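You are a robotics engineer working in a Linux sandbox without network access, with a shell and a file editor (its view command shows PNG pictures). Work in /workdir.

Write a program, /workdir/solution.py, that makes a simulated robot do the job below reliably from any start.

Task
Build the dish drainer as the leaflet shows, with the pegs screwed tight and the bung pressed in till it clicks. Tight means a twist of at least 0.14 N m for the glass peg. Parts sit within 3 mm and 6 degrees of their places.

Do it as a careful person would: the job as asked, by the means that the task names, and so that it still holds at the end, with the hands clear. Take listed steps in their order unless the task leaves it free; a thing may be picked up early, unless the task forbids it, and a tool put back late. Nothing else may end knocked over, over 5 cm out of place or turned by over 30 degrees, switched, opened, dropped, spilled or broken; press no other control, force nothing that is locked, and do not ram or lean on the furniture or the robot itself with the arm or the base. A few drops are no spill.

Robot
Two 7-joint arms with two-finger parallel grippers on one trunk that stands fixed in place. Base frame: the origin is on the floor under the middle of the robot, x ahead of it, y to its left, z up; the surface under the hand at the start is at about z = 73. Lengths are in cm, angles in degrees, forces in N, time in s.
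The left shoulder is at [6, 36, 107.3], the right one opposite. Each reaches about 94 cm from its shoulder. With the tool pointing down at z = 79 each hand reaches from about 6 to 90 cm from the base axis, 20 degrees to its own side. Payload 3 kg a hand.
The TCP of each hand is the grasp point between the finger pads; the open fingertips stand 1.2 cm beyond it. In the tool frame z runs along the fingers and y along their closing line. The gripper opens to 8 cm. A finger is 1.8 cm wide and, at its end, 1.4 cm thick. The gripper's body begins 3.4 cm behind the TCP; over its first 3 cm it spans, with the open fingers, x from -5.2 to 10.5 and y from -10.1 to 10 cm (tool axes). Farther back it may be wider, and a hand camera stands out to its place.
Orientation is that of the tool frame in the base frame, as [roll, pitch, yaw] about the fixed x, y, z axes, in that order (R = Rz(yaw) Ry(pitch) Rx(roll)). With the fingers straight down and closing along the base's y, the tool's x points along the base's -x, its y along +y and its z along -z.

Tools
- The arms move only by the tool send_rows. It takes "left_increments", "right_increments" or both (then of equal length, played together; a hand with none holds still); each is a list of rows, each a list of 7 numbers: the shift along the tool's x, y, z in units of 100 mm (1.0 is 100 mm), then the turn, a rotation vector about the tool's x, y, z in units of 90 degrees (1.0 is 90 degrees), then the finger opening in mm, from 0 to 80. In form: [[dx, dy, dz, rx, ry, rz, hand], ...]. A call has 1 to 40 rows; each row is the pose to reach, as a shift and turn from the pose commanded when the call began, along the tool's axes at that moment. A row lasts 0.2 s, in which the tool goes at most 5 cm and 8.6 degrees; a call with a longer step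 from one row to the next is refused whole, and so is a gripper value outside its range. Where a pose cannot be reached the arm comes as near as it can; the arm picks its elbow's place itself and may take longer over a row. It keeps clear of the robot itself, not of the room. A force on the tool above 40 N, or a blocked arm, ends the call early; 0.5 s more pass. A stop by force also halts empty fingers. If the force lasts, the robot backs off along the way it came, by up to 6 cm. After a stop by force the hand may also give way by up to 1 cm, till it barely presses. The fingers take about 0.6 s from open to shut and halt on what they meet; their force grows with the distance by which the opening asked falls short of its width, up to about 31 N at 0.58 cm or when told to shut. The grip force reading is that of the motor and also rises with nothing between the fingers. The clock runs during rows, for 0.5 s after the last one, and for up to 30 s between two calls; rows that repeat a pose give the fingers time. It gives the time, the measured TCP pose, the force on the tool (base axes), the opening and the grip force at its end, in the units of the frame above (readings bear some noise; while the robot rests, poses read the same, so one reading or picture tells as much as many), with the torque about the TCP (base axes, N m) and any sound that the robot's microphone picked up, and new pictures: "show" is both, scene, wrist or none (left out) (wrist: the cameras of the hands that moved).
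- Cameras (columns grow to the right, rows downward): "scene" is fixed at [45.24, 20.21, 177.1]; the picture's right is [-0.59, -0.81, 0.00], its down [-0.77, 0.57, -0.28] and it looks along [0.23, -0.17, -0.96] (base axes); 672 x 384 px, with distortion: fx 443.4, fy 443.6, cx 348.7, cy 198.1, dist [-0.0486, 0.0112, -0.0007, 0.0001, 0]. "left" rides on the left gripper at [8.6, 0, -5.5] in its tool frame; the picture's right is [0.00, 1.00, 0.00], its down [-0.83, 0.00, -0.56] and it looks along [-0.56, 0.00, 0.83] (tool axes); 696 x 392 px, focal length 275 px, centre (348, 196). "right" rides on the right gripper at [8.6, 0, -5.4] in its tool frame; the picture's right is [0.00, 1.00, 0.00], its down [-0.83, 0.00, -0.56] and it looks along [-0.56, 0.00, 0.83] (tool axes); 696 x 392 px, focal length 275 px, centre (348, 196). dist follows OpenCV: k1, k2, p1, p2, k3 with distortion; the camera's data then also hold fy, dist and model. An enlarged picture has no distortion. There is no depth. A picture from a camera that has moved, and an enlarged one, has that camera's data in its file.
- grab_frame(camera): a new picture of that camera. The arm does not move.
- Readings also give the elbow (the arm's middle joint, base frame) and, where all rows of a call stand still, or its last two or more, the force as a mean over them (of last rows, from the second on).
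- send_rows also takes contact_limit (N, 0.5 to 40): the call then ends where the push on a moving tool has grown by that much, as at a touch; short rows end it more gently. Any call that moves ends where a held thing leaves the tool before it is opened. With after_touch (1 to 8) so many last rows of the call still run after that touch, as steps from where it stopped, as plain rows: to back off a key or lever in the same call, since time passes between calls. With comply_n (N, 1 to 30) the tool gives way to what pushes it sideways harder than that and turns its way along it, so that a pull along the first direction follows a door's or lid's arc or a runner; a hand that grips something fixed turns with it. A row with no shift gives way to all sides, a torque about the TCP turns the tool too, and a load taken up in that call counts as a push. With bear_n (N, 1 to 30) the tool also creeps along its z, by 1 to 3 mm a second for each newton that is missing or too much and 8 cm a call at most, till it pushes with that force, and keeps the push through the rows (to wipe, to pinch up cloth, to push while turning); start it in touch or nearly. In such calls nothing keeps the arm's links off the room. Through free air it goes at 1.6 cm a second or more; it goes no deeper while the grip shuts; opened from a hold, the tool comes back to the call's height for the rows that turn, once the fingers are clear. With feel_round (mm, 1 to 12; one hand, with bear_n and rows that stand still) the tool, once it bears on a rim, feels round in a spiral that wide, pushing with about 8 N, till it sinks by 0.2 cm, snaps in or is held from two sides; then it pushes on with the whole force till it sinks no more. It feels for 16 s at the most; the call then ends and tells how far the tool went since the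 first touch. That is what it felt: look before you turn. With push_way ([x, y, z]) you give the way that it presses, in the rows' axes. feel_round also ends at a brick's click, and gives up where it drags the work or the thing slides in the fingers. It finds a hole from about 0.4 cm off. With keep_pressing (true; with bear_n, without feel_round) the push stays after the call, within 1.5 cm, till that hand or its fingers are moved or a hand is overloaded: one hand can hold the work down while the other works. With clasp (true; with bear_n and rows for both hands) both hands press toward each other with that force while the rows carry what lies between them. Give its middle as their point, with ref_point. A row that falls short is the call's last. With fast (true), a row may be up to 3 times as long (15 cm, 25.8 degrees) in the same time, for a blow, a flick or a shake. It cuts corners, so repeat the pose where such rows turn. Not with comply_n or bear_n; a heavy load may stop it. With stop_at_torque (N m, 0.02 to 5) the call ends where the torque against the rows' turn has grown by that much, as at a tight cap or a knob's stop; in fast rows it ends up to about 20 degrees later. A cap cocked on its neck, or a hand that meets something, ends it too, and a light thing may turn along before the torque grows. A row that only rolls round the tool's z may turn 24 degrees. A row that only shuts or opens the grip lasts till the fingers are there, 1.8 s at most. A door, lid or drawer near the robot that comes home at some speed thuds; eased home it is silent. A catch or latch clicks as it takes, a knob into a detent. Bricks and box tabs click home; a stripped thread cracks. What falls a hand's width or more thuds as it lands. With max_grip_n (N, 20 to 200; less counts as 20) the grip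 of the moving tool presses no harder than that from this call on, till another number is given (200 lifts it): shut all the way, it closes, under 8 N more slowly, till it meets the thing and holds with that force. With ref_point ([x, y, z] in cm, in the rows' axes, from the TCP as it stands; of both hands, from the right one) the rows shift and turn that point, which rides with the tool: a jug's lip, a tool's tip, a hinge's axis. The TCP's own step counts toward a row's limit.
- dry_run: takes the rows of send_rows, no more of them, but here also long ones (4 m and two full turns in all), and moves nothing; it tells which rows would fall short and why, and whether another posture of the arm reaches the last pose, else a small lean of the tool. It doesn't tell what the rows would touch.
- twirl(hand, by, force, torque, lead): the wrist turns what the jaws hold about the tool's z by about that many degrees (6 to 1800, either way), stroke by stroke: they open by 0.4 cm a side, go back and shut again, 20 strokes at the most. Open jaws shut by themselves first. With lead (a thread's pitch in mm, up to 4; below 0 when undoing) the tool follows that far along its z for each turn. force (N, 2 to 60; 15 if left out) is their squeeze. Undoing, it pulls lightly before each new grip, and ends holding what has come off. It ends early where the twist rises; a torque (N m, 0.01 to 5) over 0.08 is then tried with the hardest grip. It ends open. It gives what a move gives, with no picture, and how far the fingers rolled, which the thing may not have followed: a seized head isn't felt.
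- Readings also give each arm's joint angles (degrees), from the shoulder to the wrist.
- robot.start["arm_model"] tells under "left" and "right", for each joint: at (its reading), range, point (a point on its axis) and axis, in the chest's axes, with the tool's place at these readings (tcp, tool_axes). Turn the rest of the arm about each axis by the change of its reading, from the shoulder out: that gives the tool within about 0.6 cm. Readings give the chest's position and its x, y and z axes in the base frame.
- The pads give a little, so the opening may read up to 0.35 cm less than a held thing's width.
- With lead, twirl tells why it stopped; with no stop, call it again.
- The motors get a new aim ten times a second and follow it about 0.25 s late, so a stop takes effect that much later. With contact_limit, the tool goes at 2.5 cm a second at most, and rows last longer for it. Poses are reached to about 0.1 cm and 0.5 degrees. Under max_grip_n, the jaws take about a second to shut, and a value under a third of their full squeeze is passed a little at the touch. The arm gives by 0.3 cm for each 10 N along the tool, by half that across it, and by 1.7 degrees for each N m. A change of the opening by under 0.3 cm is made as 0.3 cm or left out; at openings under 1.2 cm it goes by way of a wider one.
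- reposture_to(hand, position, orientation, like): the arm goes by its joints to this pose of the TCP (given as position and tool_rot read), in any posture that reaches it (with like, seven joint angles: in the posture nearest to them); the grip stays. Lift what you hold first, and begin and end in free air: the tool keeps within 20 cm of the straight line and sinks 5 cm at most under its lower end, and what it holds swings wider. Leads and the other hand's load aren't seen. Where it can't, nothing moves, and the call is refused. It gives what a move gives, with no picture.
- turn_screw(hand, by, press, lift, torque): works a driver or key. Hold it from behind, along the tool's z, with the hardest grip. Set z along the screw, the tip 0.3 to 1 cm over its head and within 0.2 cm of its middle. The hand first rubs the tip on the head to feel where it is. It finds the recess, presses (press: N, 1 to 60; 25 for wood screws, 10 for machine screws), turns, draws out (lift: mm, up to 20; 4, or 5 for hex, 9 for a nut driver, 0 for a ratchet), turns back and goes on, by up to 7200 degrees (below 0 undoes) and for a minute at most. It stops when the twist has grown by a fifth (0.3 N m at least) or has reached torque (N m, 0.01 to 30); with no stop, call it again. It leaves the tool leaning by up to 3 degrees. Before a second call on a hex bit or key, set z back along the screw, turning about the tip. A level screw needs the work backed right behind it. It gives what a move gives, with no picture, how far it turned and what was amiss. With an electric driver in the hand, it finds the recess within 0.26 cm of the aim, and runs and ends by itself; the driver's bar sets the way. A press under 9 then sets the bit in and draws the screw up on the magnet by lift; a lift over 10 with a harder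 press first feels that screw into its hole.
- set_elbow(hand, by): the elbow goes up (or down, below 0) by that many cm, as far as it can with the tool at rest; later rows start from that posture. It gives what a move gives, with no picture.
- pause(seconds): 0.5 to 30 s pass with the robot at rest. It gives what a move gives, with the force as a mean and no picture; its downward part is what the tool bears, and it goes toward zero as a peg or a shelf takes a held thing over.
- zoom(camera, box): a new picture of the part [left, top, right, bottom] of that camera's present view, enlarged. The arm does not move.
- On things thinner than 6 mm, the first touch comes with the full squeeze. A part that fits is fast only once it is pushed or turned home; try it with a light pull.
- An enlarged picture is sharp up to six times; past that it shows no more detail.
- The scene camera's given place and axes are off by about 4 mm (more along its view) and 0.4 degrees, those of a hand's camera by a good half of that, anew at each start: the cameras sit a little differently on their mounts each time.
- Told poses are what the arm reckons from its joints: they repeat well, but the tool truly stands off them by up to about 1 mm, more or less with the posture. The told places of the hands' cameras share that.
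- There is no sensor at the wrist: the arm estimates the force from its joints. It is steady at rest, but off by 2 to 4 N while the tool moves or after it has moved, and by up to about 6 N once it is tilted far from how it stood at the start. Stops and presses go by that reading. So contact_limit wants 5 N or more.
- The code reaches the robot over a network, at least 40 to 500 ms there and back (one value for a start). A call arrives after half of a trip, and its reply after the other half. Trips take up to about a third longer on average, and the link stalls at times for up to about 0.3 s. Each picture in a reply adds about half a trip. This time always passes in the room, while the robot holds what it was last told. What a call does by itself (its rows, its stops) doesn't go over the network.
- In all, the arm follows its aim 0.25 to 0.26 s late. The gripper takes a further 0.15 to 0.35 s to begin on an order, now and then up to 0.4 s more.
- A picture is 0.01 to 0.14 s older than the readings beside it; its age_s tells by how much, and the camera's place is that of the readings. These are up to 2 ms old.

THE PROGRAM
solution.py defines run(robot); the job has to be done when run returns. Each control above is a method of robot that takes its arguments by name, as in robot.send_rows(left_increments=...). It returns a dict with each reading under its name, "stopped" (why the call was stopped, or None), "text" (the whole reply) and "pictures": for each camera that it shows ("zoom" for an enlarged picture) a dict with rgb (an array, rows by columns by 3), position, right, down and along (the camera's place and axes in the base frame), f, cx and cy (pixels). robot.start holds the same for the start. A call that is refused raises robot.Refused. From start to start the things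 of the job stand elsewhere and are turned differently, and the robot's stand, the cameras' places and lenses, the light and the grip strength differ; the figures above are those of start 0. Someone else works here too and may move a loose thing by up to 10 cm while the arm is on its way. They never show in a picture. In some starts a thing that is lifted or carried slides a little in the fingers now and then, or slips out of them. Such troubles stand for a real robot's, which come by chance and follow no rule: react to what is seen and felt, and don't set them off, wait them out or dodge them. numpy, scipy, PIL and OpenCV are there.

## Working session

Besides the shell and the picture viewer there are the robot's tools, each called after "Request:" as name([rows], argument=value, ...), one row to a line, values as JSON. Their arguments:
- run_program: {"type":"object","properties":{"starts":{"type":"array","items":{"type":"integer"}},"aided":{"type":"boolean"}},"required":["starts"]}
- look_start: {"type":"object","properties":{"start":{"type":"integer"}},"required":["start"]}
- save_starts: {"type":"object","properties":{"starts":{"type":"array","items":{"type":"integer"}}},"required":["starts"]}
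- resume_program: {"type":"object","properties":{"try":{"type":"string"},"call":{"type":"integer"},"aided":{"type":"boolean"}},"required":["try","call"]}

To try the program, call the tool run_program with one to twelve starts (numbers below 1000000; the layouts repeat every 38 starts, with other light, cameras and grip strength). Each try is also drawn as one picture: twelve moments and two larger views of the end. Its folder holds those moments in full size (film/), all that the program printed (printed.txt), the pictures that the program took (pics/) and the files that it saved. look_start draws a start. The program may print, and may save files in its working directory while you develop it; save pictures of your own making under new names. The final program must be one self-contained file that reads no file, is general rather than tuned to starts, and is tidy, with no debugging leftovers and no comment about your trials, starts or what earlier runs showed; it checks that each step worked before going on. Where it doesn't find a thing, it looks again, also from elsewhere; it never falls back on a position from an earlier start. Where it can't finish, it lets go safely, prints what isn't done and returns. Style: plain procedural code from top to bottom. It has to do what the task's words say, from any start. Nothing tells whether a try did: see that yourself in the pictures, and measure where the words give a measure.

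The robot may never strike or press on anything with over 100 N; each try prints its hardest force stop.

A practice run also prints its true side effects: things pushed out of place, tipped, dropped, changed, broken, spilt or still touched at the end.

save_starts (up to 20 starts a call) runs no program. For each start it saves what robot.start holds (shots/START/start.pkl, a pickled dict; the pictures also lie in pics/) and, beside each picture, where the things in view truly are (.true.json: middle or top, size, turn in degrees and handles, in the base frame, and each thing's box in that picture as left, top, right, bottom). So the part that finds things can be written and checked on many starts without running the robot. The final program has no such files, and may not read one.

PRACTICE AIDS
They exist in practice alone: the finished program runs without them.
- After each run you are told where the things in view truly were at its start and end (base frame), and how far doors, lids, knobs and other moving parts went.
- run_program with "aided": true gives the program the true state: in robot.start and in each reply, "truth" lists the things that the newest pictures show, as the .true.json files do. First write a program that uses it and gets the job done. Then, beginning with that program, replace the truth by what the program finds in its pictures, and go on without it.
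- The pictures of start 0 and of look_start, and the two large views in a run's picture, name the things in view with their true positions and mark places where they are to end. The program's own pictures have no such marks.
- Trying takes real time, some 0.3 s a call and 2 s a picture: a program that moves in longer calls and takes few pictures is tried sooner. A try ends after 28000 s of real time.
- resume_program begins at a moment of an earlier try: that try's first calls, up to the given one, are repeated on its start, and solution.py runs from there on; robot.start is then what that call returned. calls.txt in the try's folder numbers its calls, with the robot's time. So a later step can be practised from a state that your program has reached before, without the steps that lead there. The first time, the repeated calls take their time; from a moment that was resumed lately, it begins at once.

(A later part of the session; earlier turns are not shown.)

```bash
cd /workdir; cat src/70_fit.py src/80_run.py src/90_dbg.py src/91_dev.py efull.py e9.py build.py
```

```text
# ---------------------------------------------------------------- fitting

# how deep each part goes into its place, how far short of that it may seem to stay, and the push that ends it
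FITS = {"rail": (STUD_TOP - BOSS_TOP, 0.3, 12), "peg": (0.5, 0.3, 0), "hoop": (1.4, 0.35, 10),
        "bung": (0.8, 0.45, 22), "holder": (1.15, 0.45, 0), "divider": (8.6, 0.5, 0)}
THREAD, PITCH, TIGHT = 0.4, 0.1, 0.25  # a peg's travel on its stud; the twist asked, with a margin, in N m


def base_moved(base):
    for part in S["parts"]:
        if part["fitted"]:
            part["pose"] = base @ inv(S["base"]) @ part["pose"]
    S["base"] = base


def seek_base(hand):
    """Looks for the base from above. Returns whether it was found."""
    for yaw, distance in ((0, 36), (40, 42), (-40, 42)):
        bring_in(hand, viewpoint(hand, S["base"][:3, 3], distance, yaw * side_of(hand), 8))
        base = find_base(snap(hand))
        if base is not None:
            base_moved(base)
            return True
    return False


def follow_base(view, hiding):
    """Corrects the base's pose from a view at close range. Returns whether it was where it was thought to be."""
    base, quality = fit(BASE, S["base"], [view], (0.1, 0.1, 0.02, 0, 0, 0.2), 0.45, None, silhouettes() + hiding)
    note("base q%.2f" % quality, as_six(inv(S["base"]) @ base), as_six(inv(S["board"]) @ base))  # dbg
    if quality > 0.6:
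        base_moved(base)
    return quality > 0.6


def socket(kind, view, hiding):
    """The base's pose as told by the edges right at the place for this kind of part, and how well they show."""
    hosts = [part for part in standing() if part["fitted"]
             and part["kind"] == {"peg": "rail", "hoop": "rail", "divider": "holder"}.get(kind)]
    rims = {"bung": [DRAIN_RIM], "holder": [FRAME_RIM]}.get(kind, []) + [
        (carry(inv(S["base"]) @ part["pose"], rim), way, material)
        for part in hosts for rim, way, material in KIT[part["kind"]]["rims"]]
    pivot = S["base"] @ shift(*np.vstack([rim for rim, _, _ in rims] or [UP]).mean(0))
    base, quality = fit({"pieces": [], "rims": rims}, S["base"], [view], (0.06, 0.06, 0, 0, 0, 0.1), 0.3, pivot,
                        silhouettes(*hosts) + hiding)
    note("socket q%.2f" % quality, as_six(inv(pivot) @ base @ inv(S["base"]) @ pivot))  # dbg
    return base if quality > 0.5 else S["base"], quality


def sight(hand, goal, height):
    """Hovers over the goal and looks at the held part and the base. Returns the tool pose that fits the part."""
    for sought in (False, True):
        part = S["held"][hand]
        travel(hand, raised(S["base"] @ goal, height) @ inv(part["in_hand"]))
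        if not holding(hand):
            return None
        view = snap(hand)
        check_grip(hand, view)
        hiding = pieces_of(dict(part, pose=view["tool"] @ part["in_hand"]))
        there = follow_base(view, hiding)
        base, quality = socket(part["kind"], view, hiding)
        if there or sought or quality > 0.8:
            return base @ goal @ inv(part["in_hand"])
        if not seek_base(hand) or not holding(hand):
            break
    return None


def line_up(hand, T):
    """Brings the held part, with the tool at T, as near to its place as the arm allows."""
    part = S["held"].get(hand)
    corners = carry(part["in_hand"], corners_of(part["kind"])) if part else np.zeros((1, 3))
    for _ in range(3):
        move(hand, T, step=1.0)
        if np.linalg.norm((carry(T, corners) - carry(tool(hand), corners))[:, :2], axis=1).max() < 0.08:
            break


def wiggle(hand, T, phase):
    """Bears lightly on the held part and stirs it about the place of T, so that it finds its way in."""
    here = shift(*(T - tool(hand))[:2, 3] / 2, 0) @ tool(hand)
    poses = []
    for k in range(1, 25):
        radius, a = 0.28 * np.sin(np.pi * k / 24), k + phase
        poses.append(shift(radius * np.cos(a), radius * np.sin(a), 0) @ here @ turn("z", 2.5 * radius * np.sin(1.7 * a)))
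    send(hand, poses, bear_n=6, push_way=[float(x) for x in -tool(hand)[2, :3]])
    ease(hand)


def lower(hand, level):
    """Goes down a little past this level, or till the held part meets something."""
    way = tool(hand)[2, 3] - level + 0.4
    move(hand, raised(tool(hand), -way), step=0.15 if way < 5 else 0.25, contact_limit=7)


def corner_first(hand, T):
    """Dips a corner of the holder into the frame, slides it into the frame's corner, and lets the rest follow."""
    corner = shift(*carry(T @ S["held"][hand]["in_hand"], (0, 0, 0))) @ S["base"] @ shift(-4.2, 2.8, 0)
    corner[:3, 3] -= S["base"][:3, 3]
    tilt = nudge([0, 0, 0, -4, -3, 0])

    def held(inward, height, lean):
        return corner @ shift(inward, -inward, height) @ lean @ inv(corner) @ T

    depth = FITS["holder"][0]
    line_up(hand, held(0.35, depth + 0.3, tilt))
    lower(hand, held(0, depth - 0.35, tilt)[2, 3])
    height = tool(hand)[2, 3] - held(0, 0, tilt)[2, 3]
    note("insert corner dipped %.2f" % (depth - height))  # dbg
    move(hand, held(-0.25, height + 0.03, tilt), step=0.15, contact_limit=10)
    lower(hand, held(0, 0.4, tilt)[2, 3])
    height = tool(hand)[2, 3] - held(0, 0, tilt)[2, 3]
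    note("insert corner dipped %.2f" % (depth - height))  # dbg
    move(hand, held(-0.1, height + 0.1, UPRIGHT), step=0.2, contact_limit=10)


def insert(hand, goal):
    """Lowers the held part into its place, stirring it where it catches. Returns whether it went in."""
    kind = S["held"][hand]["kind"]
    depth, slack, force = FITS[kind]
    clicks = S["clicks"]
    for _ in range(3):
        T = sight(hand, goal, depth + 1.5)
        if T is None:
            return False

        def short():
            return tool(hand)[2, 3] - T[2, 3]

        if kind == "holder":
            corner_first(hand, T)
        else:
            line_up(hand, raised(T, depth + 0.3))
        for phase in range(4):
            if phase:
                wiggle(hand, T, 2 * phase)
                note("insert wiggled", "short %.2f" % short())  # dbg
            if short() > (slack if phase else 0) and (phase == 0 or kind in ("rail", "divider")):
                lower(hand, T[2, 3])
            note("insert", kind, "short %.2f" % short(), "of", depth)  # dbg
            if force and (short() < slack or kind == "bung"):
                push(hand, force, max(short(), 0))
                note("insert pushed", "short %.2f" % short(), S["clicks"])  # dbg
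            if not holding(hand):
                return False
            if short() < slack or S["clicks"] > clicks:
                return True
        move(hand, raised(T, depth + 1.5), step=0.8)
        if not holding(hand):
            return False
    return False


def press_home(hand, part):
    """Presses on the bung with the closed fingertips. Returns whether it clicked or went all the way down."""
    clicks, top = S["clicks"], carry(part["pose"], (0, 0, 2.2 + 1.15))
    tools = np.array([facing(top, yaw, lean) for yaw in range(-180, 180, 10) for lean in (0, -8, 8)])
    free = room(hand, tools, hand_points(0), surroundings(part))
    T = tools[np.argmin(strain(hand, tools) + 10 * np.maximum(0.7 - free, 0) + 100 * (1 + tools[:, 2, 2]))]
    travel(hand, raised(T, 2.5), 0.0)
    line_up(hand, raised(T, 1.0))
    push(hand, 33, 1.0)
    short = tool(hand)[2, 3] - T[2, 3]
    note("pressed home", "short %.2f" % short, S["clicks"] - clicks)  # dbg
    back_off(hand)
    return S["clicks"] > clicks or abs(short) < 0.18


def screw(hand):
    """Turns the peg between the fingers till it is tight. Returns whether the twist rose to what was asked."""
    for _ in range(4):
        S["reply"] = S["robot"].twirl(hand=hand, by=1800, force=15, torque=TIGHT, lead=10 * PITCH)
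        told(hand, 0, "twirl", tool(hand))  # dbg
        why = S["reply"]["stopped"] or ""
        slip = re.search(r"at about ([\d.]+) N m", why)
        if "torque asked" in why or (slip and float(slip[1]) > 0.7 * TIGHT):
            return True
    return False


def as_seen(part, views):
    """The pose of a part in its place as the views show it, sunk or leaning, and how well it shows."""
    kind, place = part["kind"], part["pose"]
    sunk = [carry(place, np.minimum(corners, (99, 99, FITS[kind][0]))) for corners, _ in KIT[kind]["pieces"]
            if kind in ("hoop", "divider") and corners[:, 2].min() < FITS[kind][0]]
    spread = (0.03, 0.03, 0.2, 1.5, 0.2, 0.3) if kind == "hoop" else (0.03, 0.03, 0.2, 0.5, 0.5, 0.5)
    pose, quality = fit(KIT[kind], place, views, spread, 0.8, place, in_front(views[0], part) + sunk)
    note("in place", kind, "q%.2f" % quality, as_six(inv(place) @ pose))  # dbg
    return pose, quality


def in_place(part, hand):
    """Looks whether the part sits in its place: at once, and in doubt again from several sides."""
    def sits(views):
        pose, quality = as_seen(part, views)
        off = as_six(inv(part["pose"]) @ pose)
        return quality > 0.5 and np.hypot(*off[:2]) < 0.4 and off[2] < 0.3 and np.linalg.norm(off[3:]) < 6

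    view = snap(hand)
    follow_base(view, [])
    if sits([view]):
        return True
    seek_base(hand)
    return sum(sits([view]) for view in look_around(centre_of(part), 24, 9, hand)) > 1


def install(kind, goal):
    """Fetches a part of this kind and fits it at the goal, a pose in the base's frame. Returns whether it sits."""
    parts = [part for part in S["parts"] if part["kind"] == kind and not part["fitted"]]
    for _ in range(S.get("tries", 5)):
        got = fetch(parts, S["base"] @ goal)
        if got is None:
            return False
        hand, turned = got[0], inv(S["base"]) @ got[1]
        part, clicks = S["held"][hand], S["clicks"]
        if insert(hand, turned):
            fast = kind == "peg" and screw(hand)
            let_go(hand)
            part["pose"], part["fitted"] = S["base"] @ raised(turned, -THREAD * (kind == "peg")), True
            fast = fast or (kind == "bung" and (S["clicks"] > clicks or press_home(hand, part)))
            in_place(part, hand) if fast else 0  # dbg
            if fast or (kind != "bung" and in_place(part, hand)):
                return True
            part["pose"], part["fitted"] = None, False
        elif holding(hand):
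            set_down(hand, part["home"])
        parts = [part]
    return False


def straighten(hoop, pose):
    """Takes a leaning hoop by its top and stands it upright in its holes."""
    costs, tools = access("hoop", hoop["pose"], surroundings(hoop))
    h, g = np.unravel_index(np.argmin(costs + grips_of("hoop")[2]), costs.shape)
    hand, upright = HANDS[h], tools[h, g]
    leaning = shift(*(pose @ inv(hoop["pose"]) @ upright - upright)[:3, 3]) @ upright
    bring_in(hand, raised(leaning @ BACK, 1), 2.0)
    move(hand, leaning @ BACK)
    move(hand, leaning, step=0.5, contact_limit=8)
    grip(hand, 0)
    move(hand, shift(*(upright - leaning)[:3, 3]) @ tool(hand), step=0.2, contact_limit=8)
    back_off(hand, 2.0)


def hoops_upright():
    """Looks along the hoops and straightens those that lean. Returns whether all stand upright."""
    hoops = [part for part in S["parts"] if part["kind"] == "hoop"]
    for attempt in range(4):
        target = np.mean([centre_of(hoop) for hoop in hoops], 0)
        hand = min(HANDS, key=lambda h: np.linalg.norm(target - S["shoulder"][h]))
        bring_in(hand, viewpoint(hand, target, 26, heading(S["base"][:3, 0]), 8), 8.0)
        view = snap(hand)
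        follow_base(view, [])
        seen = [(hoop, *as_seen(hoop, [view])) for hoop in hoops]
        leaning = [(hoop, pose) for hoop, pose, quality in seen if quality > 0.5 and angle(pose[:3, 2], UP) > 2.6]
        if not leaning or attempt == 3:
            return not leaning
        for hoop, pose in leaning:
            straighten(hoop, pose)


def draw_nearer():
    """Pulls the base a little toward the robot if a stud lies too far off for an upright hand."""
    def out_of_reach(by):
        tops = [carry(S["base"], (STUD_X - by, y, RAIL_TOP + 7.7)) for y in STUD_Y]
        return any(min(strain(hand, facing(top)) for hand in HANDS) > 1.2 for top in tops)

    by = next((by for by in np.arange(0, 4.3, 0.3) if not out_of_reach(by)), 4.3)
    if by:
        behind_rim = S["base"] @ facing((-7.4, 0, TRAY_FLOOR + 1.5))
        hand = min(HANDS, key=lambda h: strain(h, behind_rim))
        bring_in(hand, raised(behind_rim, 4), 5.0)
        move(hand, behind_rim, step=0.5, contact_limit=7)
        move(hand, tool(hand) @ shift(by + 0.7, 0, 0), step=0.4, contact_limit=20)
        move(hand, tool(hand) @ shift(-0.5, 0, 0))
        back_off(hand)
        base_moved(S["base"] @ shift(-by, 0, 0))
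        seek_base(hand)


def get_ready():
    """Finds the base, learns how the cameras sit and notes where the parts lie. Returns whether that went well."""
    S["board"] = S["base"] = shift(70, 0, 74)
    S["parts"] = [{"kind": kind, "pose": None, "seen": None, "fitted": False, "inspected": False}
                  for kind in KIT for _ in range(KIT[kind]["count"])]
    move("left", facing((53, 43, 103)))
    move("right", facing((54, -5, 110)))
    base = find_base(snap("right"))
    if base is not None:
        S["base"] = base
    elif not seek_base("right"):
        return False
    S["board"], S["mapped"], bases = S["base"], True, []
    for hand in ("right", "left"):
        base, quality = learn_camera(hand)
        if quality < 0.6 and seek_base(hand):
            base, quality = learn_camera(hand)
        if quality < 0.4:
            return False
        bases.append(as_six(base) * (1, 1, 1, 0, 0, 1))
        S["board"] = S["base"] = nudge(np.mean(bases, 0))
        survey(hand, (1, 28 * side_of(hand), 0))
    return True


def steps():
    """The leaflet's steps: each part's kind and its pose in the base's frame as it is put in."""
    middle = np.mean(STUD_Y)
    return ([("rail", shift(x, middle, BOSS_TOP) @ turn("z", 90)) for x in (STUD_X, -STUD_X)]
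            + [("peg", shift(x, y, RAIL_TOP + THREAD)) for x in (STUD_X, -STUD_X) for y in STUD_Y]
            + [("hoop", shift(0, middle + y, RAIL_TOP - FITS["hoop"][0])) for y in HOOP_HOLES]
            + [("bung", shift(*DRAIN[:2], DRAIN[2] - FITS["bung"][0])), ("holder", shift(*FRAME, TRAY_FLOOR)),
               ("divider", shift(*FRAME, TRAY_FLOOR + 0.4) @ turn("z", 90))])


def build(to_do):
    """Works the steps off the list. Returns what stopped it, or None."""
    if not get_ready():
        return "the base was not found"
    checkpoint("ready")  # dbg
    draw_nearer()
    while to_do:
        kind, goal = to_do[0]
        if not install(kind, goal):
            return f"the next {kind} could not be found or fitted"
        to_do.pop(0)
        note("STEP", 13 - len(to_do), kind); checkpoint("s%d" % (13 - len(to_do)))  # dbg
    return None if hoops_upright() else "a hoop still leans"


def clear_hands():
    for hand in HANDS:
        if holding(hand):
            set_down(hand, S["held"][hand]["home"])
        park(hand)


def run(robot):
    wake(robot)
    to_do = steps()
    try:
        trouble = build(to_do)
    except robot.Refused as refusal:
        trouble = f"a move was refused: {refusal}"
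    if trouble:
        print(f"Not finished: {trouble}. Still to fit: {', '.join(kind for kind, _ in to_do) or 'nothing'}.")
    else:
        print("The dish drainer is built.")
    clear_hands()
import os, pickle, time, traceback  # dbg
np.set_printoptions(precision=2, suppress=True, linewidth=220)  # dbg
def note(*a):  # dbg
    if S.get("logfile") == "-": return print(*a)  # dbg
    with open(S.get("logfile", "log.txt"), "a") as f: print(S.get("reply", {}).get("time_s", ""), "#%d" % S.get("calls", 0), *a, file=f)  # dbg
def draw(view, pairs, T):  # dbg
    im = view.setdefault("dbg", np.ascontiguousarray(np.clip(view["rgb"] * 190 / S["white"][view["hand"]][1], 0, 255).astype(np.uint8)[:, :, ::-1]))  # dbg
    for p, r in zip(project(view, carry(T, pairs[0])), misses(view, pairs, T)):  # dbg
        cv2.circle(im, (int(round(p[0])), int(round(p[1]))), 1, (0, 255, 0) if abs(r) < 1.5 else (0, 0, 255), -1)  # dbg
    if "tag" in view: cv2.imwrite(view["tag"] + ".jpg", im)  # dbg
def keep(view):  # dbg
    S["calls"] = S.get("calls", 0) + 1; S["pics"] = S.get("pics", 2) + 1  # dbg
    view["tag"] = "d%04d" % S["calls"]; note("pic", view["hand"], view["tag"], "f%.0f" % view["f"], "w", view["width"])  # dbg
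def told(hand, n, options, A):  # dbg
    S["calls"] = S.get("calls", 0) + 1; r = S["reply"]; T = tool(hand)  # dbg
    more = " | ".join(l for l in r["text"].split("\n") if not l.startswith(("left_", "right_", "chest", "time_s", "stops so far", "force stops so", "hardest press")) and "joints allow" not in l)  # dbg
    if isinstance(options, dict): options = " ".join("%s=%s" % (k[:7], v) for k, v in options.items() if k != "push_way")  # dbg
    note("  ", hand[0], n, T[:3, 3], "y%.0f t%.0f" % (heading(-T[:3, 0]), angle(-UP, T[:3, 2])), "e", T[:3, 3] - A[:3, 3], Rotation.from_matrix(T[:3, :3] @ A[:3, :3].T).as_rotvec(degrees=True).round(1), "F", reading(hand, "contact_force"), "T", reading(hand, "torque"), "w", reading(hand, "width"), "q", np.r_[reading(hand, "joint angles"), reading(hand, "elbow")].round(0).astype(int), options or "", more)  # dbg
def checkpoint(name):  # dbg
    note("CHECKPOINT", name, "call", S["calls"])  # dbg
    pickle.dump({k: v for k, v in S.items() if k not in ("robot", "reply", "grips")}, open("cp_%s.pkl" % name, "wb"))  # dbg
def restore(robot, blob):  # dbg
    import base64, zlib  # dbg
    S.update(pickle.loads(zlib.decompress(base64.b64decode(blob))), robot=robot, reply=robot.start, grips={})  # dbg
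_run=run
def run(robot):
    try: _run(robot)
    except Exception:
        note(traceback.format_exc()); print(traceback.format_exc()[-200:])
def run(robot):
    try:
        S['tries']=1; wake(robot); get_ready(); checkpoint('ready')
        draw_nearer()
        for k,(kind,goal) in enumerate(steps()):
            if k<11:
                S['parts'].append({'kind':kind,'pose':S['base']@raised(goal,-THREAD*(kind=='peg')),'fitted':True,'seen':None,'inspected':False}); continue
            part=install(kind,goal); note('STEP',k,kind,part is not None); checkpoint('s%d'%k)
            if part is None and kind=='holder': break
    except Exception:
        note(traceback.format_exc()); print(traceback.format_exc()[-200:])
import glob,sys
def source(final=False):
    t=''.join(open(f).read() for f in sorted(glob.glob('/workdir/src/*.py')))
    if final: t=''.join(l for l in t.splitlines(True) if not l.rstrip().endswith('# dbg')).rstrip()+'\n'
    return t
if __name__=='__main__':
    a=sys.argv[1:]; t=source('final' in a)
    for f in a:
        if f.endswith('.py'): t+='\n'+open(f).read()
    compile(t,'solution.py','exec'); open('/workdir/solution.py','w').write(t)
```

```bash
cd /workdir; cat src/20_vision.py; cat mock.py; cat ed.py lg.sh ev.sh t17.py t20.py
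```

```text
# ---------------------------------------------------------------- pictures

# hue of each material against white, as log red/green and log blue/green, and the spread of each
HUES = {"wood": (0.32, -0.50, 0.20, 0.20), "mint": (-0.30, -0.18, 0.10, 0.10), "green": (-0.42, -0.27, 0.19, 0.19),
        "orange": (0.75, -0.80, 0.24, 0.50), "board": (-0.14, 0.10, 0.07, 0.07), "white": (0.0, 0.0, 0.08, 0.08)}


def camera_pose(picture):
    T = shift(*picture["position"])
    T[:3, :3] = Rotation.from_matrix(np.c_[picture["right"], picture["down"], picture["along"]]).as_matrix()
    return T


def make_view(hand, picture, width):
    """A picture together with the tool pose and finger opening at which it was taken."""
    return {"hand": hand, "rgb": picture["rgb"].astype(np.float32), "f": picture["f"], "width": width,
            "centre": np.array([picture["cx"], picture["cy"]]) - 0.5,
            "tool": camera_pose(picture) @ inv(S["told_mount"][hand])}


def eye(view):
    return view["tool"] @ S["mount"][view["hand"]]


def project(view, points, camera=None):
    q = carry(inv(eye(view) if camera is None else camera), points)
    return view["centre"] + view["f"] * q[..., :2] / np.maximum(q[..., 2:], 0.5)


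def on_level(view, pixels, z):
    """Where the rays through these pixels meet the level z."""
    camera = eye(view)
    flat = (np.asarray(pixels, float) - view["centre"]) / view["f"]
    rays = np.concatenate([flat, np.ones_like(flat[..., :1])], -1) @ camera[:3, :3].T
    return camera[:3, 3] + rays * (z - camera[2, 3]) / np.minimum(rays[..., 2:], -1e-3)


def white_level(rgb):
    """The colour of the table top, the largest bright area above the fingers."""
    pixels = rgb[:260].reshape(-1, 3).astype(float) + 2
    return np.median(pixels[pixels.sum(1) > np.percentile(pixels.sum(1), 75)], axis=0)


def likeness(hand, rgb, material):
    """How much these colours look like the material, from 0 to 1."""
    c = (rgb + 2) / S["white"][hand]
    level = c[..., 1]
    red, blue = np.log(c[..., 0] / level), np.log(c[..., 2] / level)
    if material == "dark":
        return np.clip((0.45 - c.max(-1)) / 0.15, 0, 1) * np.exp(-(np.hypot(red, blue) / 0.25) ** 4)
    a, b, spread_a, spread_b = HUES[material]
    like = np.exp(-0.7 * np.hypot((red - a) / spread_a, (blue - b) / spread_b) ** 4)
    if material == "white":
        like = like * np.clip((level - 0.3) / 0.15, 0, 1)
    return like


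def mask_of(view, material):
    if material not in view:
        rgb = cv2.GaussianBlur(view["rgb"], (0, 0), 0.8)
        view[material] = likeness(view["hand"], rgb, material)
        if material == "dark":  # a rod is darker than what lies on both sides of it, a shadow is not
            around = cv2.morphologyEx(rgb.sum(2), cv2.MORPH_CLOSE, np.ones((int(view["f"] / 40) * 2 + 1,) * 2))
            view[material] *= np.clip((0.8 - rgb.sum(2) / (around + 1)) / 0.2, 0, 1)
    return view[material]


def hull_of(view, corners):
    pixels = project(view, corners).astype(np.float32)
    order = cv2.convexHull(pixels, returnPoints=False).ravel()
    return pixels[order], order


def paint(view, pieces, grow=0):
    """The pixels that these convex pieces cover."""
    canvas = np.zeros(view["rgb"].shape[:2], np.uint8)
    for corners in pieces:
        if carry(inv(eye(view)), corners)[:, 2].max() > 1:
            cv2.fillConvexPoly(canvas, np.round(hull_of(view, corners)[0] * 4).astype(np.int32), 1, shift=2)
    return cv2.dilate(canvas, np.ones((2 * grow + 1,) * 2, np.uint8)) if grow else canvas


def sample(image, pixels, fill=0):
    pixels = np.asarray(pixels, np.float32)
    out = cv2.remap(image, pixels.reshape(len(pixels), -1, 2), None, cv2.INTER_LINEAR,
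                    borderMode=cv2.BORDER_CONSTANT, borderValue=fill)
    return out.reshape(pixels.shape[:-1] + image.shape[2:])


def finger_pieces(width):
    """Pads, finger ends and finger roots, in the tool's frame."""
    pieces = []
    for side in (-1, 1):
        def slab(y0, y1, z):
            return block((-0.9, 0.9), (side * (width / 2 + y0), side * (width / 2 + y1)), (z,))
        pieces += [np.vstack([slab(0.05, 1.4, 1.2), slab(0.05, 1.4, -0.6)]),
                   np.vstack([slab(0.8, 1.5, -0.6), slab(1.5, 3.0, -3.4)])]
    return pieces


def hidden_mask(view, others=(), grow=4):
    fingers = [carry(view["tool"], piece) for piece in finger_pieces(view["width"])]
    return paint(view, fingers + list(others), grow)


# ---------------------------------------------------------------- fitting shapes to edges

def walk(view, T, starts, ends, inside, gap=7.0):
    """Points about `gap` pixels apart along segments, with their normals away from the pixel `inside`."""
    a, b = project(view, carry(T, starts)), project(view, carry(T, ends))
    length = np.minimum(np.linalg.norm(b - a, axis=1), 3000) + 1e-9
    reached = np.r_[0, np.cumsum(length)]
    at = np.arange(gap / 2, reached[-1], gap)
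    k = np.searchsorted(reached, at) - 1
    share = ((at - reached[k]) / length[k])[:, None]
    depth_a, depth_b = (np.maximum(carry(inv(eye(view)) @ T, p[k])[:, 2:], 0.5) for p in (starts, ends))
    share = share * depth_a / (share * depth_a + (1 - share) * depth_b)
    normals = unit((b - a)[k] @ np.array([[0, 1], [-1, 0]]))
    normals *= np.sign(np.sum(normals * (a[k] - inside), axis=1))[:, None]
    return starts[k] + share * (ends[k] - starts[k]), normals


def outline(view, shape, T, hidden):
    """The shape's visible outline and the rims of its holes: (points, normals, material) in groups."""
    groups = []
    pieces = [carry(T, corners) for corners, _ in shape["pieces"]]
    distances = [np.linalg.norm(piece.mean(0) - eye(view)[:3, 3]) for piece in pieces]
    for i, (corners, material) in enumerate(shape["pieces"]):
        if material is None:
            continue
        hull, order = hull_of(view, pieces[i])
        points, normals = walk(view, T, corners[order], corners[np.roll(order, -1)], hull.mean(0))
        if len(points):
            covered = paint(view, [pieces[j] for j, (_, its) in enumerate(shape["pieces"])
                                   if j != i and (its == material or distances[j] < distances[i])])
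            keep = sample(covered, project(view, carry(T, points)) + 2.5 * normals) == 0
            groups.append((points[keep], normals[keep], material))
    for rim, facing, material in shape.get("rims", ()):
        if unit(eye(view)[:3, 3] - carry(T, rim.mean(0))) @ T[:3, :3] @ facing > 0.3:
            middle = project(view, carry(T, rim.mean(0)))
            groups.append(walk(view, T, rim, np.roll(rim, -1, 0), middle, 4.0) + (material,))
    visible = []
    for points, normals, material in groups:
        if len(points):
            world = carry(T, points)
            pixels = project(view, world)
            keep = (sample(hidden, pixels, 1) == 0) & (carry(inv(eye(view)), world)[:, 2] > 2)
            keep &= np.all((pixels > 5) & (pixels < np.array(hidden.shape[::-1]) - 6), axis=1)
            if material == "white":  # it shows against the board, not against the table
                behind = carry(inv(S["board"]), on_level(view, pixels + 4 * normals, S["board"][2, 3]))
                keep &= np.all((behind > BOARD.min(0))[:, :2] & (behind < BOARD.max(0))[:, :2], axis=1)
            if keep.any():
                visible.append((points[keep], normals[keep], material))
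    return visible


def find_edges(view, pixels, normals, material, reach):
    """Offsets along the normals to the edge that has the material on its inner side; nan where there is none."""
    steps = np.arange(-reach - 3, reach + 3.01, 0.5)
    across = normals @ np.array([[0, 1], [-1, 0]])
    grid = (pixels[:, None, None] + steps[:, None, None] * normals[:, None, None]
            + np.array([-1.5, 0, 1.5])[:, None] * across[:, None, None])
    colours = sample(view["rgb"], np.clip(grid, 0, np.array(view["rgb"].shape[1::-1]) - 1)).mean(2)
    inner, outer = colours[:, :-12], colours[:, 12:]
    rise = np.sum((colours[:, 8:-4] - colours[:, 4:-8]) * unit(outer - inner), -1)
    brighter = np.log((outer.sum(-1) + 9) / (inner.sum(-1) + 9))
    if material == "hole":
        gate = np.clip(brighter / 0.15, 0, 1)
    elif material == "dark":
        gate = np.clip(brighter / 0.15, 0, 1) * likeness(view["hand"], inner, "dark")
    elif material == "white":
        gate = np.clip(-brighter / 0.15, 0, 1) * likeness(view["hand"], inner, "white")
    elif material == "crease":
        gate = 1.0
    elif material == "pale":
        gate = likeness(view["hand"], inner, "white")
    else:
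        gate = likeness(view["hand"], inner, material) * (1 - 0.8 * likeness(view["hand"], outer, material))
    strength = rise * gate / S["white"][view["hand"]][1]
    rows = np.arange(len(pixels))
    best = np.argmax(strength * np.exp(-0.5 * (steps[6:-6] / reach) ** 2), axis=1)
    found = strength[rows, best] > 0.03
    for _ in range(3):
        best = np.clip(best, 1, rise.shape[1] - 2)
        best = best - 1 + np.argmax([rise[rows, best - 1], rise[rows, best], rise[rows, best + 1]], axis=0)
    found &= (best > 0) & (best < rise.shape[1] - 1)
    best = np.clip(best, 1, rise.shape[1] - 2)
    low, peak, high = rise[rows, best - 1], rise[rows, best], rise[rows, best + 1]
    vertex = np.clip(0.5 * (high - low) / np.maximum(2 * peak - low - high, 1e-6), -1, 1)
    return np.where(found, steps[6:-6][best] + 0.5 * vertex, np.nan)


def match(view, groups, T, reach):
    """Pairs outline points with edges: (points, normals, the edges' places along the normals)."""
    points, normals, places = [np.zeros((0, 3))], [np.zeros((0, 2))], [np.zeros(0)]
    for p, n, material in groups:
        pixels = project(view, carry(T, p))
        points.append(p)
        normals.append(n)
        places.append(np.sum(pixels * n, 1) + find_edges(view, pixels, n, material, reach))
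    return np.vstack(points), np.vstack(normals), np.concatenate(places)


def misses(view, pairs, T, camera=None):
    points, normals, places = pairs
    return np.sum(project(view, carry(T, points), camera) * normals, 1) - places


def solve(errors, x, spread, scale):
    """Robust least squares on pixel errors, with x drawn toward zero by its spread."""
    for _ in range(3):
        r = errors(x)
        seen = np.isfinite(r)
        J = np.stack([(errors(x + 1e-3 * e) - r)[seen] / 1e-3 for e in np.eye(len(x))], 1)
        weights = 1 / (1 + (r[seen] / scale) ** 2) ** 2
        x = x - np.linalg.solve(J.T * weights @ J + np.diag(spread ** -2.0),
                                J.T @ (weights * r[seen]) + x / spread ** 2)
    return x


def fit(shape, T, views, spread, play=0.5, pivot=None, others=()):
    """Moves the pose T, by about `play` at most, till the shape's edges lie on those in the views.

    `spread` is how far it may shift along and turn about the axes of `pivot`. Returns the pose and the
    share of the outline that found its edge."""
    pivot = shift(*T[:3, 3]) if pivot is None else pivot
    spread = np.maximum(spread, 1e-4)
    hidden = [hidden_mask(view, others) for view in views]

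    def posed(x):
        return pivot @ nudge(x) @ inv(pivot) @ T

    def errors(x):
        return np.concatenate([misses(view, p, posed(x)) for view, p in zip(views, pairs)])

    x = np.zeros(6)
    scale = np.mean([view["f"] / np.linalg.norm(eye(view)[:3, 3] - pivot[:3, 3]) for view in views])
    for share in (1.0, 1.0, 0.5, 0.25, 0.0, 0.0):
        reach = round(max(3, max(share * play, 0.08) * scale))
        pairs = [match(view, outline(view, shape, posed(x), mask), posed(x), reach)
                 for view, mask in zip(views, hidden)]
        x = solve(errors, x, spread, 0.5 * reach)
    last = errors(x)
    for view, p in zip(views, pairs): draw(view, p, posed(x))  # dbg
    return posed(x), np.sum(np.abs(last) < max(1.2, 0.065 * scale)) / max(len(last), 15)


"""smoke test of the control flow: python3 mock.py START [extra.py]; vision is stubbed by the truth"""
import sys,os,build,json,pickle,time
s=int(sys.argv[1]); G={}
src=build.source()+('\n'+open(sys.argv[2]).read() if len(sys.argv)>2 else '')
open('/tmp/mock_src.py','w').write(src)
exec(compile(src,'/tmp/mock_src.py','exec'),G); globals().update(G)
import t13
t13.scene(s); TRUE=[dict(p) for p in t13.S['parts']]; B=t13.S['base'].copy()
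start=pickle.load(open(f'/workdir/shots/{s}/start.pkl','rb'))
os.makedirs('/tmp/mock',exist_ok=True); os.chdir('/tmp/mock'); open('log.txt','w')
class Robot:
    class Refused(Exception): pass
    def __init__(s):
        s.start=start; s.r=dict(start); s.t=0; s.T={}; s.w={h:8. for h in HANDS}; s.held={}; s.mount={}
        for h in HANDS:
            T=shift(*start[h+'_position']); T[:3,:3]=Rotation.from_euler('xyz',start[h+'_tool_rot'],degrees=True).as_matrix(); s.T[h]=T
            s.mount[h]=inv(T)@camera_pose(start['pictures'][h])
    def reply(s,stopped=None,**k):
        r=dict(s.r,time_s=round(s.t,1),stopped=stopped,text=s.__dict__.pop('text',''),**k)
        for h in HANDS:
            r[h+'_position']=list(s.T[h][:3,3]); r[h+'_tool_rot']=list(Rotation.from_matrix(s.T[h][:3,:3]).as_euler('xyz',degrees=True)); r[h+'_width']=s.w[h]
        return r
    def send_rows(s,left_increments=None,right_increments=None,**o):
        stopped=None
        for h,rows in (('left',left_increments),('right',right_increments)):
            if not rows: continue
            json.dumps([rows,o]); assert 1<=len(rows)<=40; A=s.T[h]; k=3 if o.get('fast') else 1
            for row in rows:
                T=A@nudge(np.array(row[:6])*(10,10,10,90,90,90)); d=as_six(inv(s.T[h])@T)
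                assert np.linalg.norm(d[:3])<=5*k and (np.linalg.norm(d[3:])<=8.6*k or (abs(d[5])<=24 and np.hypot(d[3],d[4])<.01)),('step',d)
                assert 0<=row[6]<=80
                s.T[h]=T; s.t+=.2
                if not np.isfinite(G['strain'](h,T)) and 'base' in G['S']: G['note']('MOCK: strained',h,T[:3,3])
            w=rows[-1][6]/10
            if h in s.held:
                p,I,pw=s.held[h]; p['pose']=s.T[h]@I
                if w>pw:
                    del s.held[h]
                    if p['kind']=='bung': p['pose']=levelled('bung',p['pose'])
                else: w=pw
            elif w<.1:
                for p in TRUE:
                    q=carry(inv(s.T[h])@p['pose'],np.vstack([filling(p['kind'])]*1)); q=q[(abs(q[:,0])<1.3)&(abs(q[:,2]-.3)<1.2)&(abs(q[:,1])<s.w[h]/2)]
                    if len(q):
                        pw=min((x[2] for x in HOLDS[p['kind']]),key=lambda x:abs(x-2*abs(q[:,1]).max()-.05)); s.held[h]=(p,inv(s.T[h])@p['pose'],pw); w=pw; break
            s.w[h]=w
        s.t+=.7
        if o.get('contact_limit')==22: s.text='heard: snap'
        if 'stop_at_torque' in o: stopped='torque'
        return s.reply(stopped)
    def zoom(s,camera,box):
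        assert all(isinstance(b,int) for b in box) and 0<=box[0]<box[2]<=696 and 0<=box[1]<box[3]<=392,box
        C=s.T[camera]@s.mount[camera]; k=696/(box[2]-box[0]); s.t+=.3
        return s.reply(pictures={'zoom':{'rgb':np.full((392,696,3),120,np.uint8),'position':C[:3,3],'right':C[:3,0],'down':C[:3,1],'along':C[:3,2],'f':275*k,'cx':(348-box[0])*k,'cy':(196-box[1])*k}})
    def twirl(s,**k): s.t+=50; s.w[k['hand']]=2.6; s.held.pop(k['hand'],0); return s.reply('torque asked')
    def set_elbow(s,**k): return s.reply()
    def pause(s,seconds): s.t+=seconds; return s.reply()
real_fit=G['fit']
def fit(shape,T,views,*a,**k):
    real_fit(shape,T,views,*a,**k); return T,.95
def find(kind,views,known=(),near=None):
    for p in TRUE:
        c=centre_of(p)
        if p['kind']==kind and (near is None or np.linalg.norm(c[:2]-near[:2])<near[2]) and not any(q['kind']==kind and np.linalg.norm(centre_of(q)-c)<1 for q in known) and not any(p is v[0] for v in R.held.values()): return p['pose'].copy()
G.update(fit=fit,find=find,find_base=lambda *a:B.copy(),calibrate=lambda *a:(B.copy(),.99),draw=lambda *a:0)
R=Robot(); t0=time.time(); G['run'](R)
print('sim %.0f s, calls %d, cpu %.0f s'%(R.t,G['S']['calls'],time.time()-t0), 'strained rows:',open('log.txt').read().count('MOCK'))
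def sub(f,*pairs):
    t=open('/workdir/src/'+f).read()
    for a,b in zip(pairs[::2],pairs[1::2]):
        assert a in t,(f,a); t=t.replace(a,b)
    open('/workdir/src/'+f,'w').write(t)
def cut(f,a,b,new):
    """replace from the first a up to the next b (None: the end)"""
    t=open('/workdir/src/'+f).read(); i=t.index(a); j=len(t) if b is None else t.index(b,i+1)
    open('/workdir/src/'+f,'w').write(t[:i]+new+t[j:])
#!/bin/bash
# lg.sh RUN_startS FROM TO : compact log lines by call number
awk -v a=$2 -v b=$3 '{n=substr($2,2)+0; if (n>=a && n<=b) print}' runs/$1/log.txt | grep -v " pic " | sed -E 's/ +/ /g; s/\[ /[/g; s/ \]/]/g; s/force stops so far: [0-9]+[^|]*//; s/stopped in row ([0-9]+) \([a-z]+ hand\): the force on the tool changed by as much as was asked.*/TOUCH \1/; s/hardest press of base[^|]*//; s/(force )?stops so far[^|]*//; s/ q \[[^]]*\]//; s/ T \[[^]]*\]//; s/-0\. /0 /g; s/0\.([ ]|\])/0\1/g' | cut -c1-${4:-230}
#!/bin/bash
# ev.sh RUN_startS [pattern] : event lines
grep -E "${2:-STEP|LOST|in place|insert|leg |Trace|Error|clear way|in hand|slid|socket|pressed|take |heard}" runs/$1/log.txt | sed -E 's/ +/ /g; s/\[ /[/g; s/ \]/]/g; s/ q \[[^]]*\]//; s/ T \[[^]]*\]//; s/-0\. /0 /g; s/0\.([ ]|\])/0\1/g; s/stopped in row ([0-9]+) \([a-z]+ hand\): the force on the tool changed by as much as was asked[^|]*/TOUCH \1/' | cut -d' ' -f2- | cut -c1-${3:-130}
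from t10 import *
def views(run,s,cp='ready'):
    """tag -> view, for a run made with the dev build"""
    r=R(); r.start=pickle.load(open(f'shots/{s}/start.pkl','rb')); wake(r)
    S.update(pickle.load(open(f'runs/{run}_start{s}/cp_{cp}.pkl','rb'))); S['logfile']='-'; S.setdefault('board',S['base'])
    f=sorted(glob.glob(f'runs/{run}_start{s}/pics/*zoom.png')); L=[l.split() for l in open(f'runs/{run}_start{s}/log.txt') if ' pic ' in l]
    D={int(l[4][1:]):(l[3],x,float(l[-1])) for l,x in zip(L,f)}
    return lambda n: make_view(D[n][0],geo.load(D[n][1]),D[n][2])
if __name__=='__main__':
    ims=[]
    for run,s,n in (('009',0,87),('010',7,355)):
        v=views(run,s)(n); im=np.clip(v['rgb']*1.2,0,255).astype(np.uint8)[170:392,270:430,::-1]; k=4
        im=cv2.resize(im,None,fx=k,fy=k,interpolation=cv2.INTER_CUBIC)
        T=v['tool']@inv(facing((0,0,7.5)))
        for r,z in ((.9,0),(.9,7.22),(.93,8.28),(.79,8.6)):
            for p in project(v,carry(T,circle(r,z,40))): cv2.circle(im,tuple(np.round((p-(270,170)+.5)*k-.5).astype(int)),1,(255,0,255),-1)
        ims.append(im)
    cv2.imwrite('v/a.png',np.hstack(ims))
from t17 import *
def crop(v,pts,size=460,pad=12):
    p=project(v,pts); c=(p.min(0)+p.max(0))/2; h=np.ptp(p,axis=0).max()/2+pad
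    k=size/(2*h); M=np.float32([[k,0,size/2-k*c[0]],[0,k,size/2-k*c[1]]])
    im=np.clip(v['rgb']*200/S['white'][v['hand']][1],0,255).astype(np.uint8)[:,:,::-1]
    im=cv2.warpAffine(np.ascontiguousarray(im),M,(size,size),flags=cv2.INTER_CUBIC)
    return im,(lambda P:(project(v,P)-c)*k+size/2)
def dots(im,P,col=(255,0,255)):
    for p in P: cv2.circle(im,tuple(np.round(p).astype(int)),1,col,-1)
def grid(ims,n,out='/tmp/m.png'):
    ims=list(ims)
    while len(ims)%n: ims.append(0*ims[0])
    cv2.imwrite(out,np.vstack([np.hstack(ims[i:i+n]) for i in range(0,len(ims),n)]))
if __name__=='__main__':
    ims=[]
    for s,ns,c in ((13,(180,182,184,199,201,203),None),):
        V=views('011',s)
        print([l.split()[1] for l in open(f'runs/011_start{s}/log.txt') if ' pic ' in l and 170<int(l.split()[1][1:])<245])
        for n in ns:
            v=V(n); c=np.array([81.6,-38.3,74.1]) if n<190 else np.array([45.28,-3.87,74.1])
            im,f=crop(v,c+block((-1.2,1.2),(-1.2,1.2),(-1.1,1.1))); ims.append(im)
    grid(ims,3)
```

```bash
cd /workdir; cat t31.py; python3 t31.py 2>&1 | cut -c1-200 | head -60
```

```text
import re,sys,numpy as np
def vec(l,k):
    m=re.search(k+r' ?\[([^\]]*)\]',l); return np.array(m[1].split(),float)
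for s in (0,2,4,5,8,10,15,18):
    L=open(f'runs/013_start{s}/log.txt').read().split('\n')
    for i,l in enumerate(L):
        if 'STEP' in l and 'hoop' in l:
            j=max(k for k in range(i) if 'insert pushed' in L[k]); h=max(k for k in range(j) if 'in hand' in L[k])
            mv=[x for x in L[j-4:i] if ' e [' in x]
            a=[x for x in L[:j] if ' e [' in x][-1]; b=[x for x in L[j:i] if ' e [' in x]
            r=[x for x in L[j:i] if 'in place' in x][-1]
            print(s,a.split()[2],'inhand',vec(L[h],'q\d.\d\d')[[0,2,3,4]],'F',vec(a,' F'),'w',a.split(' w ')[1].split()[0],'TOUCH' if 'stopped' in a else '     ',L[j].split()[-2],'open F',vec(b[0],' F'),vec(b[0],' e'),'=>',vec(r,'q\d.\d\d')[3])
/workdir/t31.py:12: SyntaxWarning: invalid escape sequence '\d'
  print(s,a.split()[2],'inhand',vec(L[h],'q\d.\d\d')[[0,2,3,4]],'F',vec(a,' F'),'w',a.split(' w ')[1].split()[0],'TOUCH' if 'stopped' in a else '     ',L[j].split()[-2],'open F',vec(b[0],' F'),vec(b[0
/workdir/t31.py:12: SyntaxWarning: invalid escape sequence '\d'
  print(s,a.split()[2],'inhand',vec(L[h],'q\d.\d\d')[[0,2,3,4]],'F',vec(a,' F'),'w',a.split(' w ')[1].split()[0],'TOUCH' if 'stopped' in a else '     ',L[j].split()[-2],'open F',vec(b[0],' F'),vec(b[0
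0 l inhand [ 0.03 -0.03 -0.82  0.12] F [ 0.8 -0.6  2.2] w 0.46 TOUCH -0.00 open F [ 0.2 -1.8  0.8] [-0.04  0.05  0.03] => -0.13
0 l inhand [ 0.02 -0.03  0.32 -0.1 ] F [ 1.1 -1.6  1.7] w 0.46 TOUCH 0.11 open F [ 1.1 -1.4  0.9] [ 0.    0.01 -0.01] => -2.35
0 l inhand [ 0.02 -0.02 -0.47  0.2 ] F [ 1.  -2.   0.7] w 0.48 TOUCH 0.12 open F [ 0.4 -0.7 -0.6] [-0.02  0.16 -0.01] => 0.05
0 l inhand [ 0.03 -0.    0.01  0.02] F [ 1.1 -1.4  0.5] w 0.46 TOUCH 0.11 open F [ 0.8 -1.5  0.1] [ 0.    0.   -0.01] => 0.12
0 l inhand [ 0.   -0.04 -0.53 -0.5 ] F [ 0.4 -1.2  0.9] w 0.48 TOUCH 0.11 open F [ 0.8 -1.7  0.3] [-0.08  0.05  0.  ] => -4.16
2 l inhand [-0.04 -0.01 -0.31 -1.43] F [-0.1  0.1 -0.1] w 0.48 TOUCH 0.30 open F [-0.5 -0.1 -0.6] [ 0.    0.01 -0.01] => -0.08
2 l inhand [-0.02  0.02 -0.35 -0.05] F [-2.8 -0.6 -0.6] w 0.48 TOUCH 0.25 open F [ 0.3 -0.6 -0.6] [ 0.02  0.13 -0.03] => 0.02
2 l inhand [-0.03 -0.02 -0.37 -0.18] F [-2.6  0.4  1. ] w 0.48 TOUCH 0.16 open F [-0.4  0.  -0.6] [ 0.02  0.08 -0.12] => -3.47
2 l inhand [ 0.01  0.04  0.25 -0.72] F [0.3 0.6 0.3] w 0.48 TOUCH 0.25 open F [ 0.5  0.4 -0.4] [ 0.01  0.   -0.01] => 0.36
2 l inhand [ 0.    0.06  0.09 -0.06] F [-0.5  1.2  0. ] w 0.48 TOUCH 0.10 open F [-0.3  0.2 -0.3] [-0.04  0.09  0.01] => 0.27
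4 l inhand [-0.02  0.06  0.43 -0.24] F [-1.6  0.2  3. ] w 0.46 TOUCH 0.14 open F [-0.6  0.7  2.7] [0.   0.01 0.  ] => 0.14
4 l inhand [ 0.02  0.02 -0.07 -0.84] F [-0.1  1.2  4.4] w 0.46 TOUCH 0.06 open F [-0.4  1.2  4.1] [ 0.    0.   -0.01] => -0.03
4 l inhand [-0.01  0.06  0.14  0.35] F [0.3 0.9 2.1] w 0.46 TOUCH 0.16 open F [0.  0.7 1.8] [0. 0. 0.] => -0.24
4 l inhand [-0.    0.04  1.82 -0.34] F [ 0.  -0.5  0.5] w 0.46 TOUCH 0.20 open F [-0.2 -0.3  0.6] [-0.05  0.09 -0.03] => -4.43
4 l inhand [-0.02  0.04  0.38 -0.28] F [0.7 1.  1.7] w 0.46 TOUCH 0.14 open F [1.2 0.3 0.7] [-0.03  0.09 -0.01] => 0.05
5 l inhand [ 0.03  0.02 -0.61 -0.43] F [-1.3  2.3  2.2] w 0.46 TOUCH 0.12 open F [-0.6  1.8  2.5] [-0.08  0.1  -0.03] => -0.05
5 l inhand [ 0.05  0.05 -0.95 -0.33] F [-1.5  1.4  2.2] w 0.46 TOUCH 0.10 open F [-1.   1.2  1.8] [-0.06  0.07  0.  ] => -5.19
5 l inhand [ 0.03  0.02 -0.4  -0.57] F [-0.8  2.7  3.6] w 0.46 TOUCH 0.12 open F [-0.6  1.6  3. ] [ 0.08  0.08 -0.02] => 0.02
5 l inhand [ 0.01  0.02 -0.57 -0.51] F [-0.3  1.6  2.6] w 0.46 TOUCH 0.06 open F [0.2 1.2 1.9] [-0.06  0.08 -0.01] => -0.07
5 l inhand [-0.    0.01 -0.4  -0.37] F [-1.5  0.8  3.5] w 0.46 TOUCH 0.10 open F [-1.8  0.7  2.3] [0.09 0.09 0.01] => -0.18
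8 l inhand [ 0.03  0.01 -0.71 -0.18] F [1.1 0.3 2.5] w 0.47 TOUCH 0.14 open F [0.8 0.3 1.9] [-0.05  0.08 -0.01] => -2.95
8 l inhand [0.03 0.04 1.   0.34] F [1.1 0.  2.9] w 0.47 TOUCH 0.19 open F [0.8 0.  2. ] [-0.06  0.07  0.  ] => -2.36
8 l inhand [0.01 0.02 0.93 0.31] F [ 0.7 -0.2  2. ] w 0.47 TOUCH 0.18 open F [ 0.5 -0.2  1.5] [-0.03  0.08  0.01] => -4.19
8 l inhand [ 0.03  0.01  0.71 -0.35] F [ 0.1 -0.1  2.3] w 0.47 TOUCH 0.14 open F [ 0.2 -0.3  1.8] [-0.03  0.09 -0.02] => -4.6
8 l inhand [ 0.01  0.01 -0.2  -0.26] F [-0.1 -0.5  3. ] w 0.47 TOUCH 0.17 open F [-0.2 -1.   2.1] [-0.04  0.08 -0.01] => 0.31
10 l inhand [0.01 0.02 0.64 0.39] F [0.4 0.8 2.5] w 0.46 TOUCH 0.14 open F [0.5 1.2 2.5] [0.04 0.1  0.02] => 4.97
10 l inhand [-0.01  0.03  0.28  0.31] F [0.9 0.8 1.3] w 0.46 TOUCH 0.13 open F [0.8 0.1 0.6] [-0.08  0.15  0.01] => -0.37
10 l inhand [ 0.04  0.01 -0.2   0.03] F [-0.3  2.3  0.1] w 0.46 TOUCH 0.10 open F [0.2 1.6 0.3] [-0.07  0.07 -0.01] => -3.12
10 l inhand [-0.01  0.   -0.03 -0.03] F [-0.1  0.7  1.4] w 0.46 TOUCH 0.13 open F [-0.1  0.5  2.1] [0.06 0.09 0.  ] => 4.37
10 l inhand [-0.02 -0.    0.18 -0.11] F [-1.4  0.9  1.6] w 0.46 TOUCH 0.11 open F [0.2 1.1 1.7] [-0.05  0.14 -0.04] => -4.0
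15 l inhand [-0.03  0.05  0.41  0.14] F [ 0.5 -0.2  0.5] w 0.48 TOUCH 0.22 open F [ 0.  -0.3 -0.2] [ 0.    0.12 -0.01] => 0.39
15 l inhand [-0.01  0.06  1.21  0.18] F [-1.9 -2.6 -0.4] w 0.44 TOUCH 0.19 open F [-1.1 -1.4 -1.1] [-0.07  0.08 -0.01] => -3.6
15 l inhand [-0.01  0.04  0.4  -0.06] F [-1.2 -0.3  0.6] w 0.48 TOUCH 0.10 open F [-1.1 -0.4  0.4] [0.02 0.09 0.01] => 0.38
15 l inhand [-0.    0.04  0.72 -0.12] F [-1.8  0.4  0.2] w 0.44 TOUCH 0.12 open F [-1.6  0.4 -0.5] [ 0.    0.   -0.01] => 3.71
15 l inhand [ 0.    0.02 -0.02 -0.29] F [-0.3 -0.9 -0.2] w 0.48 TOUCH 0.06 open F [-1.6 -0.4 -0.4] [-0.12  0.08  0.  ] => 0.19
18 l inhand [-0.02  0.04 -0.64 -0.91] F [-1.2 -0.8 -0.7] w 0.45 TOUCH 0.15 open F [ 0.5 -0.8 -1.1] [ 0.08  0.04 -0.01] => -4.58
18 l inhand [-0.    0.05 -0.2  -0.05] F [1.2 0.4 0. ] w 0.45 TOUCH 0.13 open F [ 1.2  0.5 -0.6] [-0.02  0.12 -0.01] => 0.11
18 l inhand [-0.    0.04 -0.02 -0.43] F [ 1.5 -0.8 -0.7] w 0.45 TOUCH 0.09 open F [ 1.  -1.5 -1.2] [-0.07  0.08 -0.01] => 0.11
18 l inhand [-0.02  0.03 -0.06 -0.38] F [ 0.7  0.1 -1.3] w 0.45 TOUCH 0.13 open F [ 0.9 -1.5 -0.9] [0.03 0.14 0.  ] => -0.03
18 l inhand [-0.    0.04 -0.61 -0.49] F [ 0.8 -0.6 -1. ] w 0.45 TOUCH 0.08 open F [ 1.4 -0.7 -1.6] [ 0.   -0.01  0.  ] => 0.14
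```

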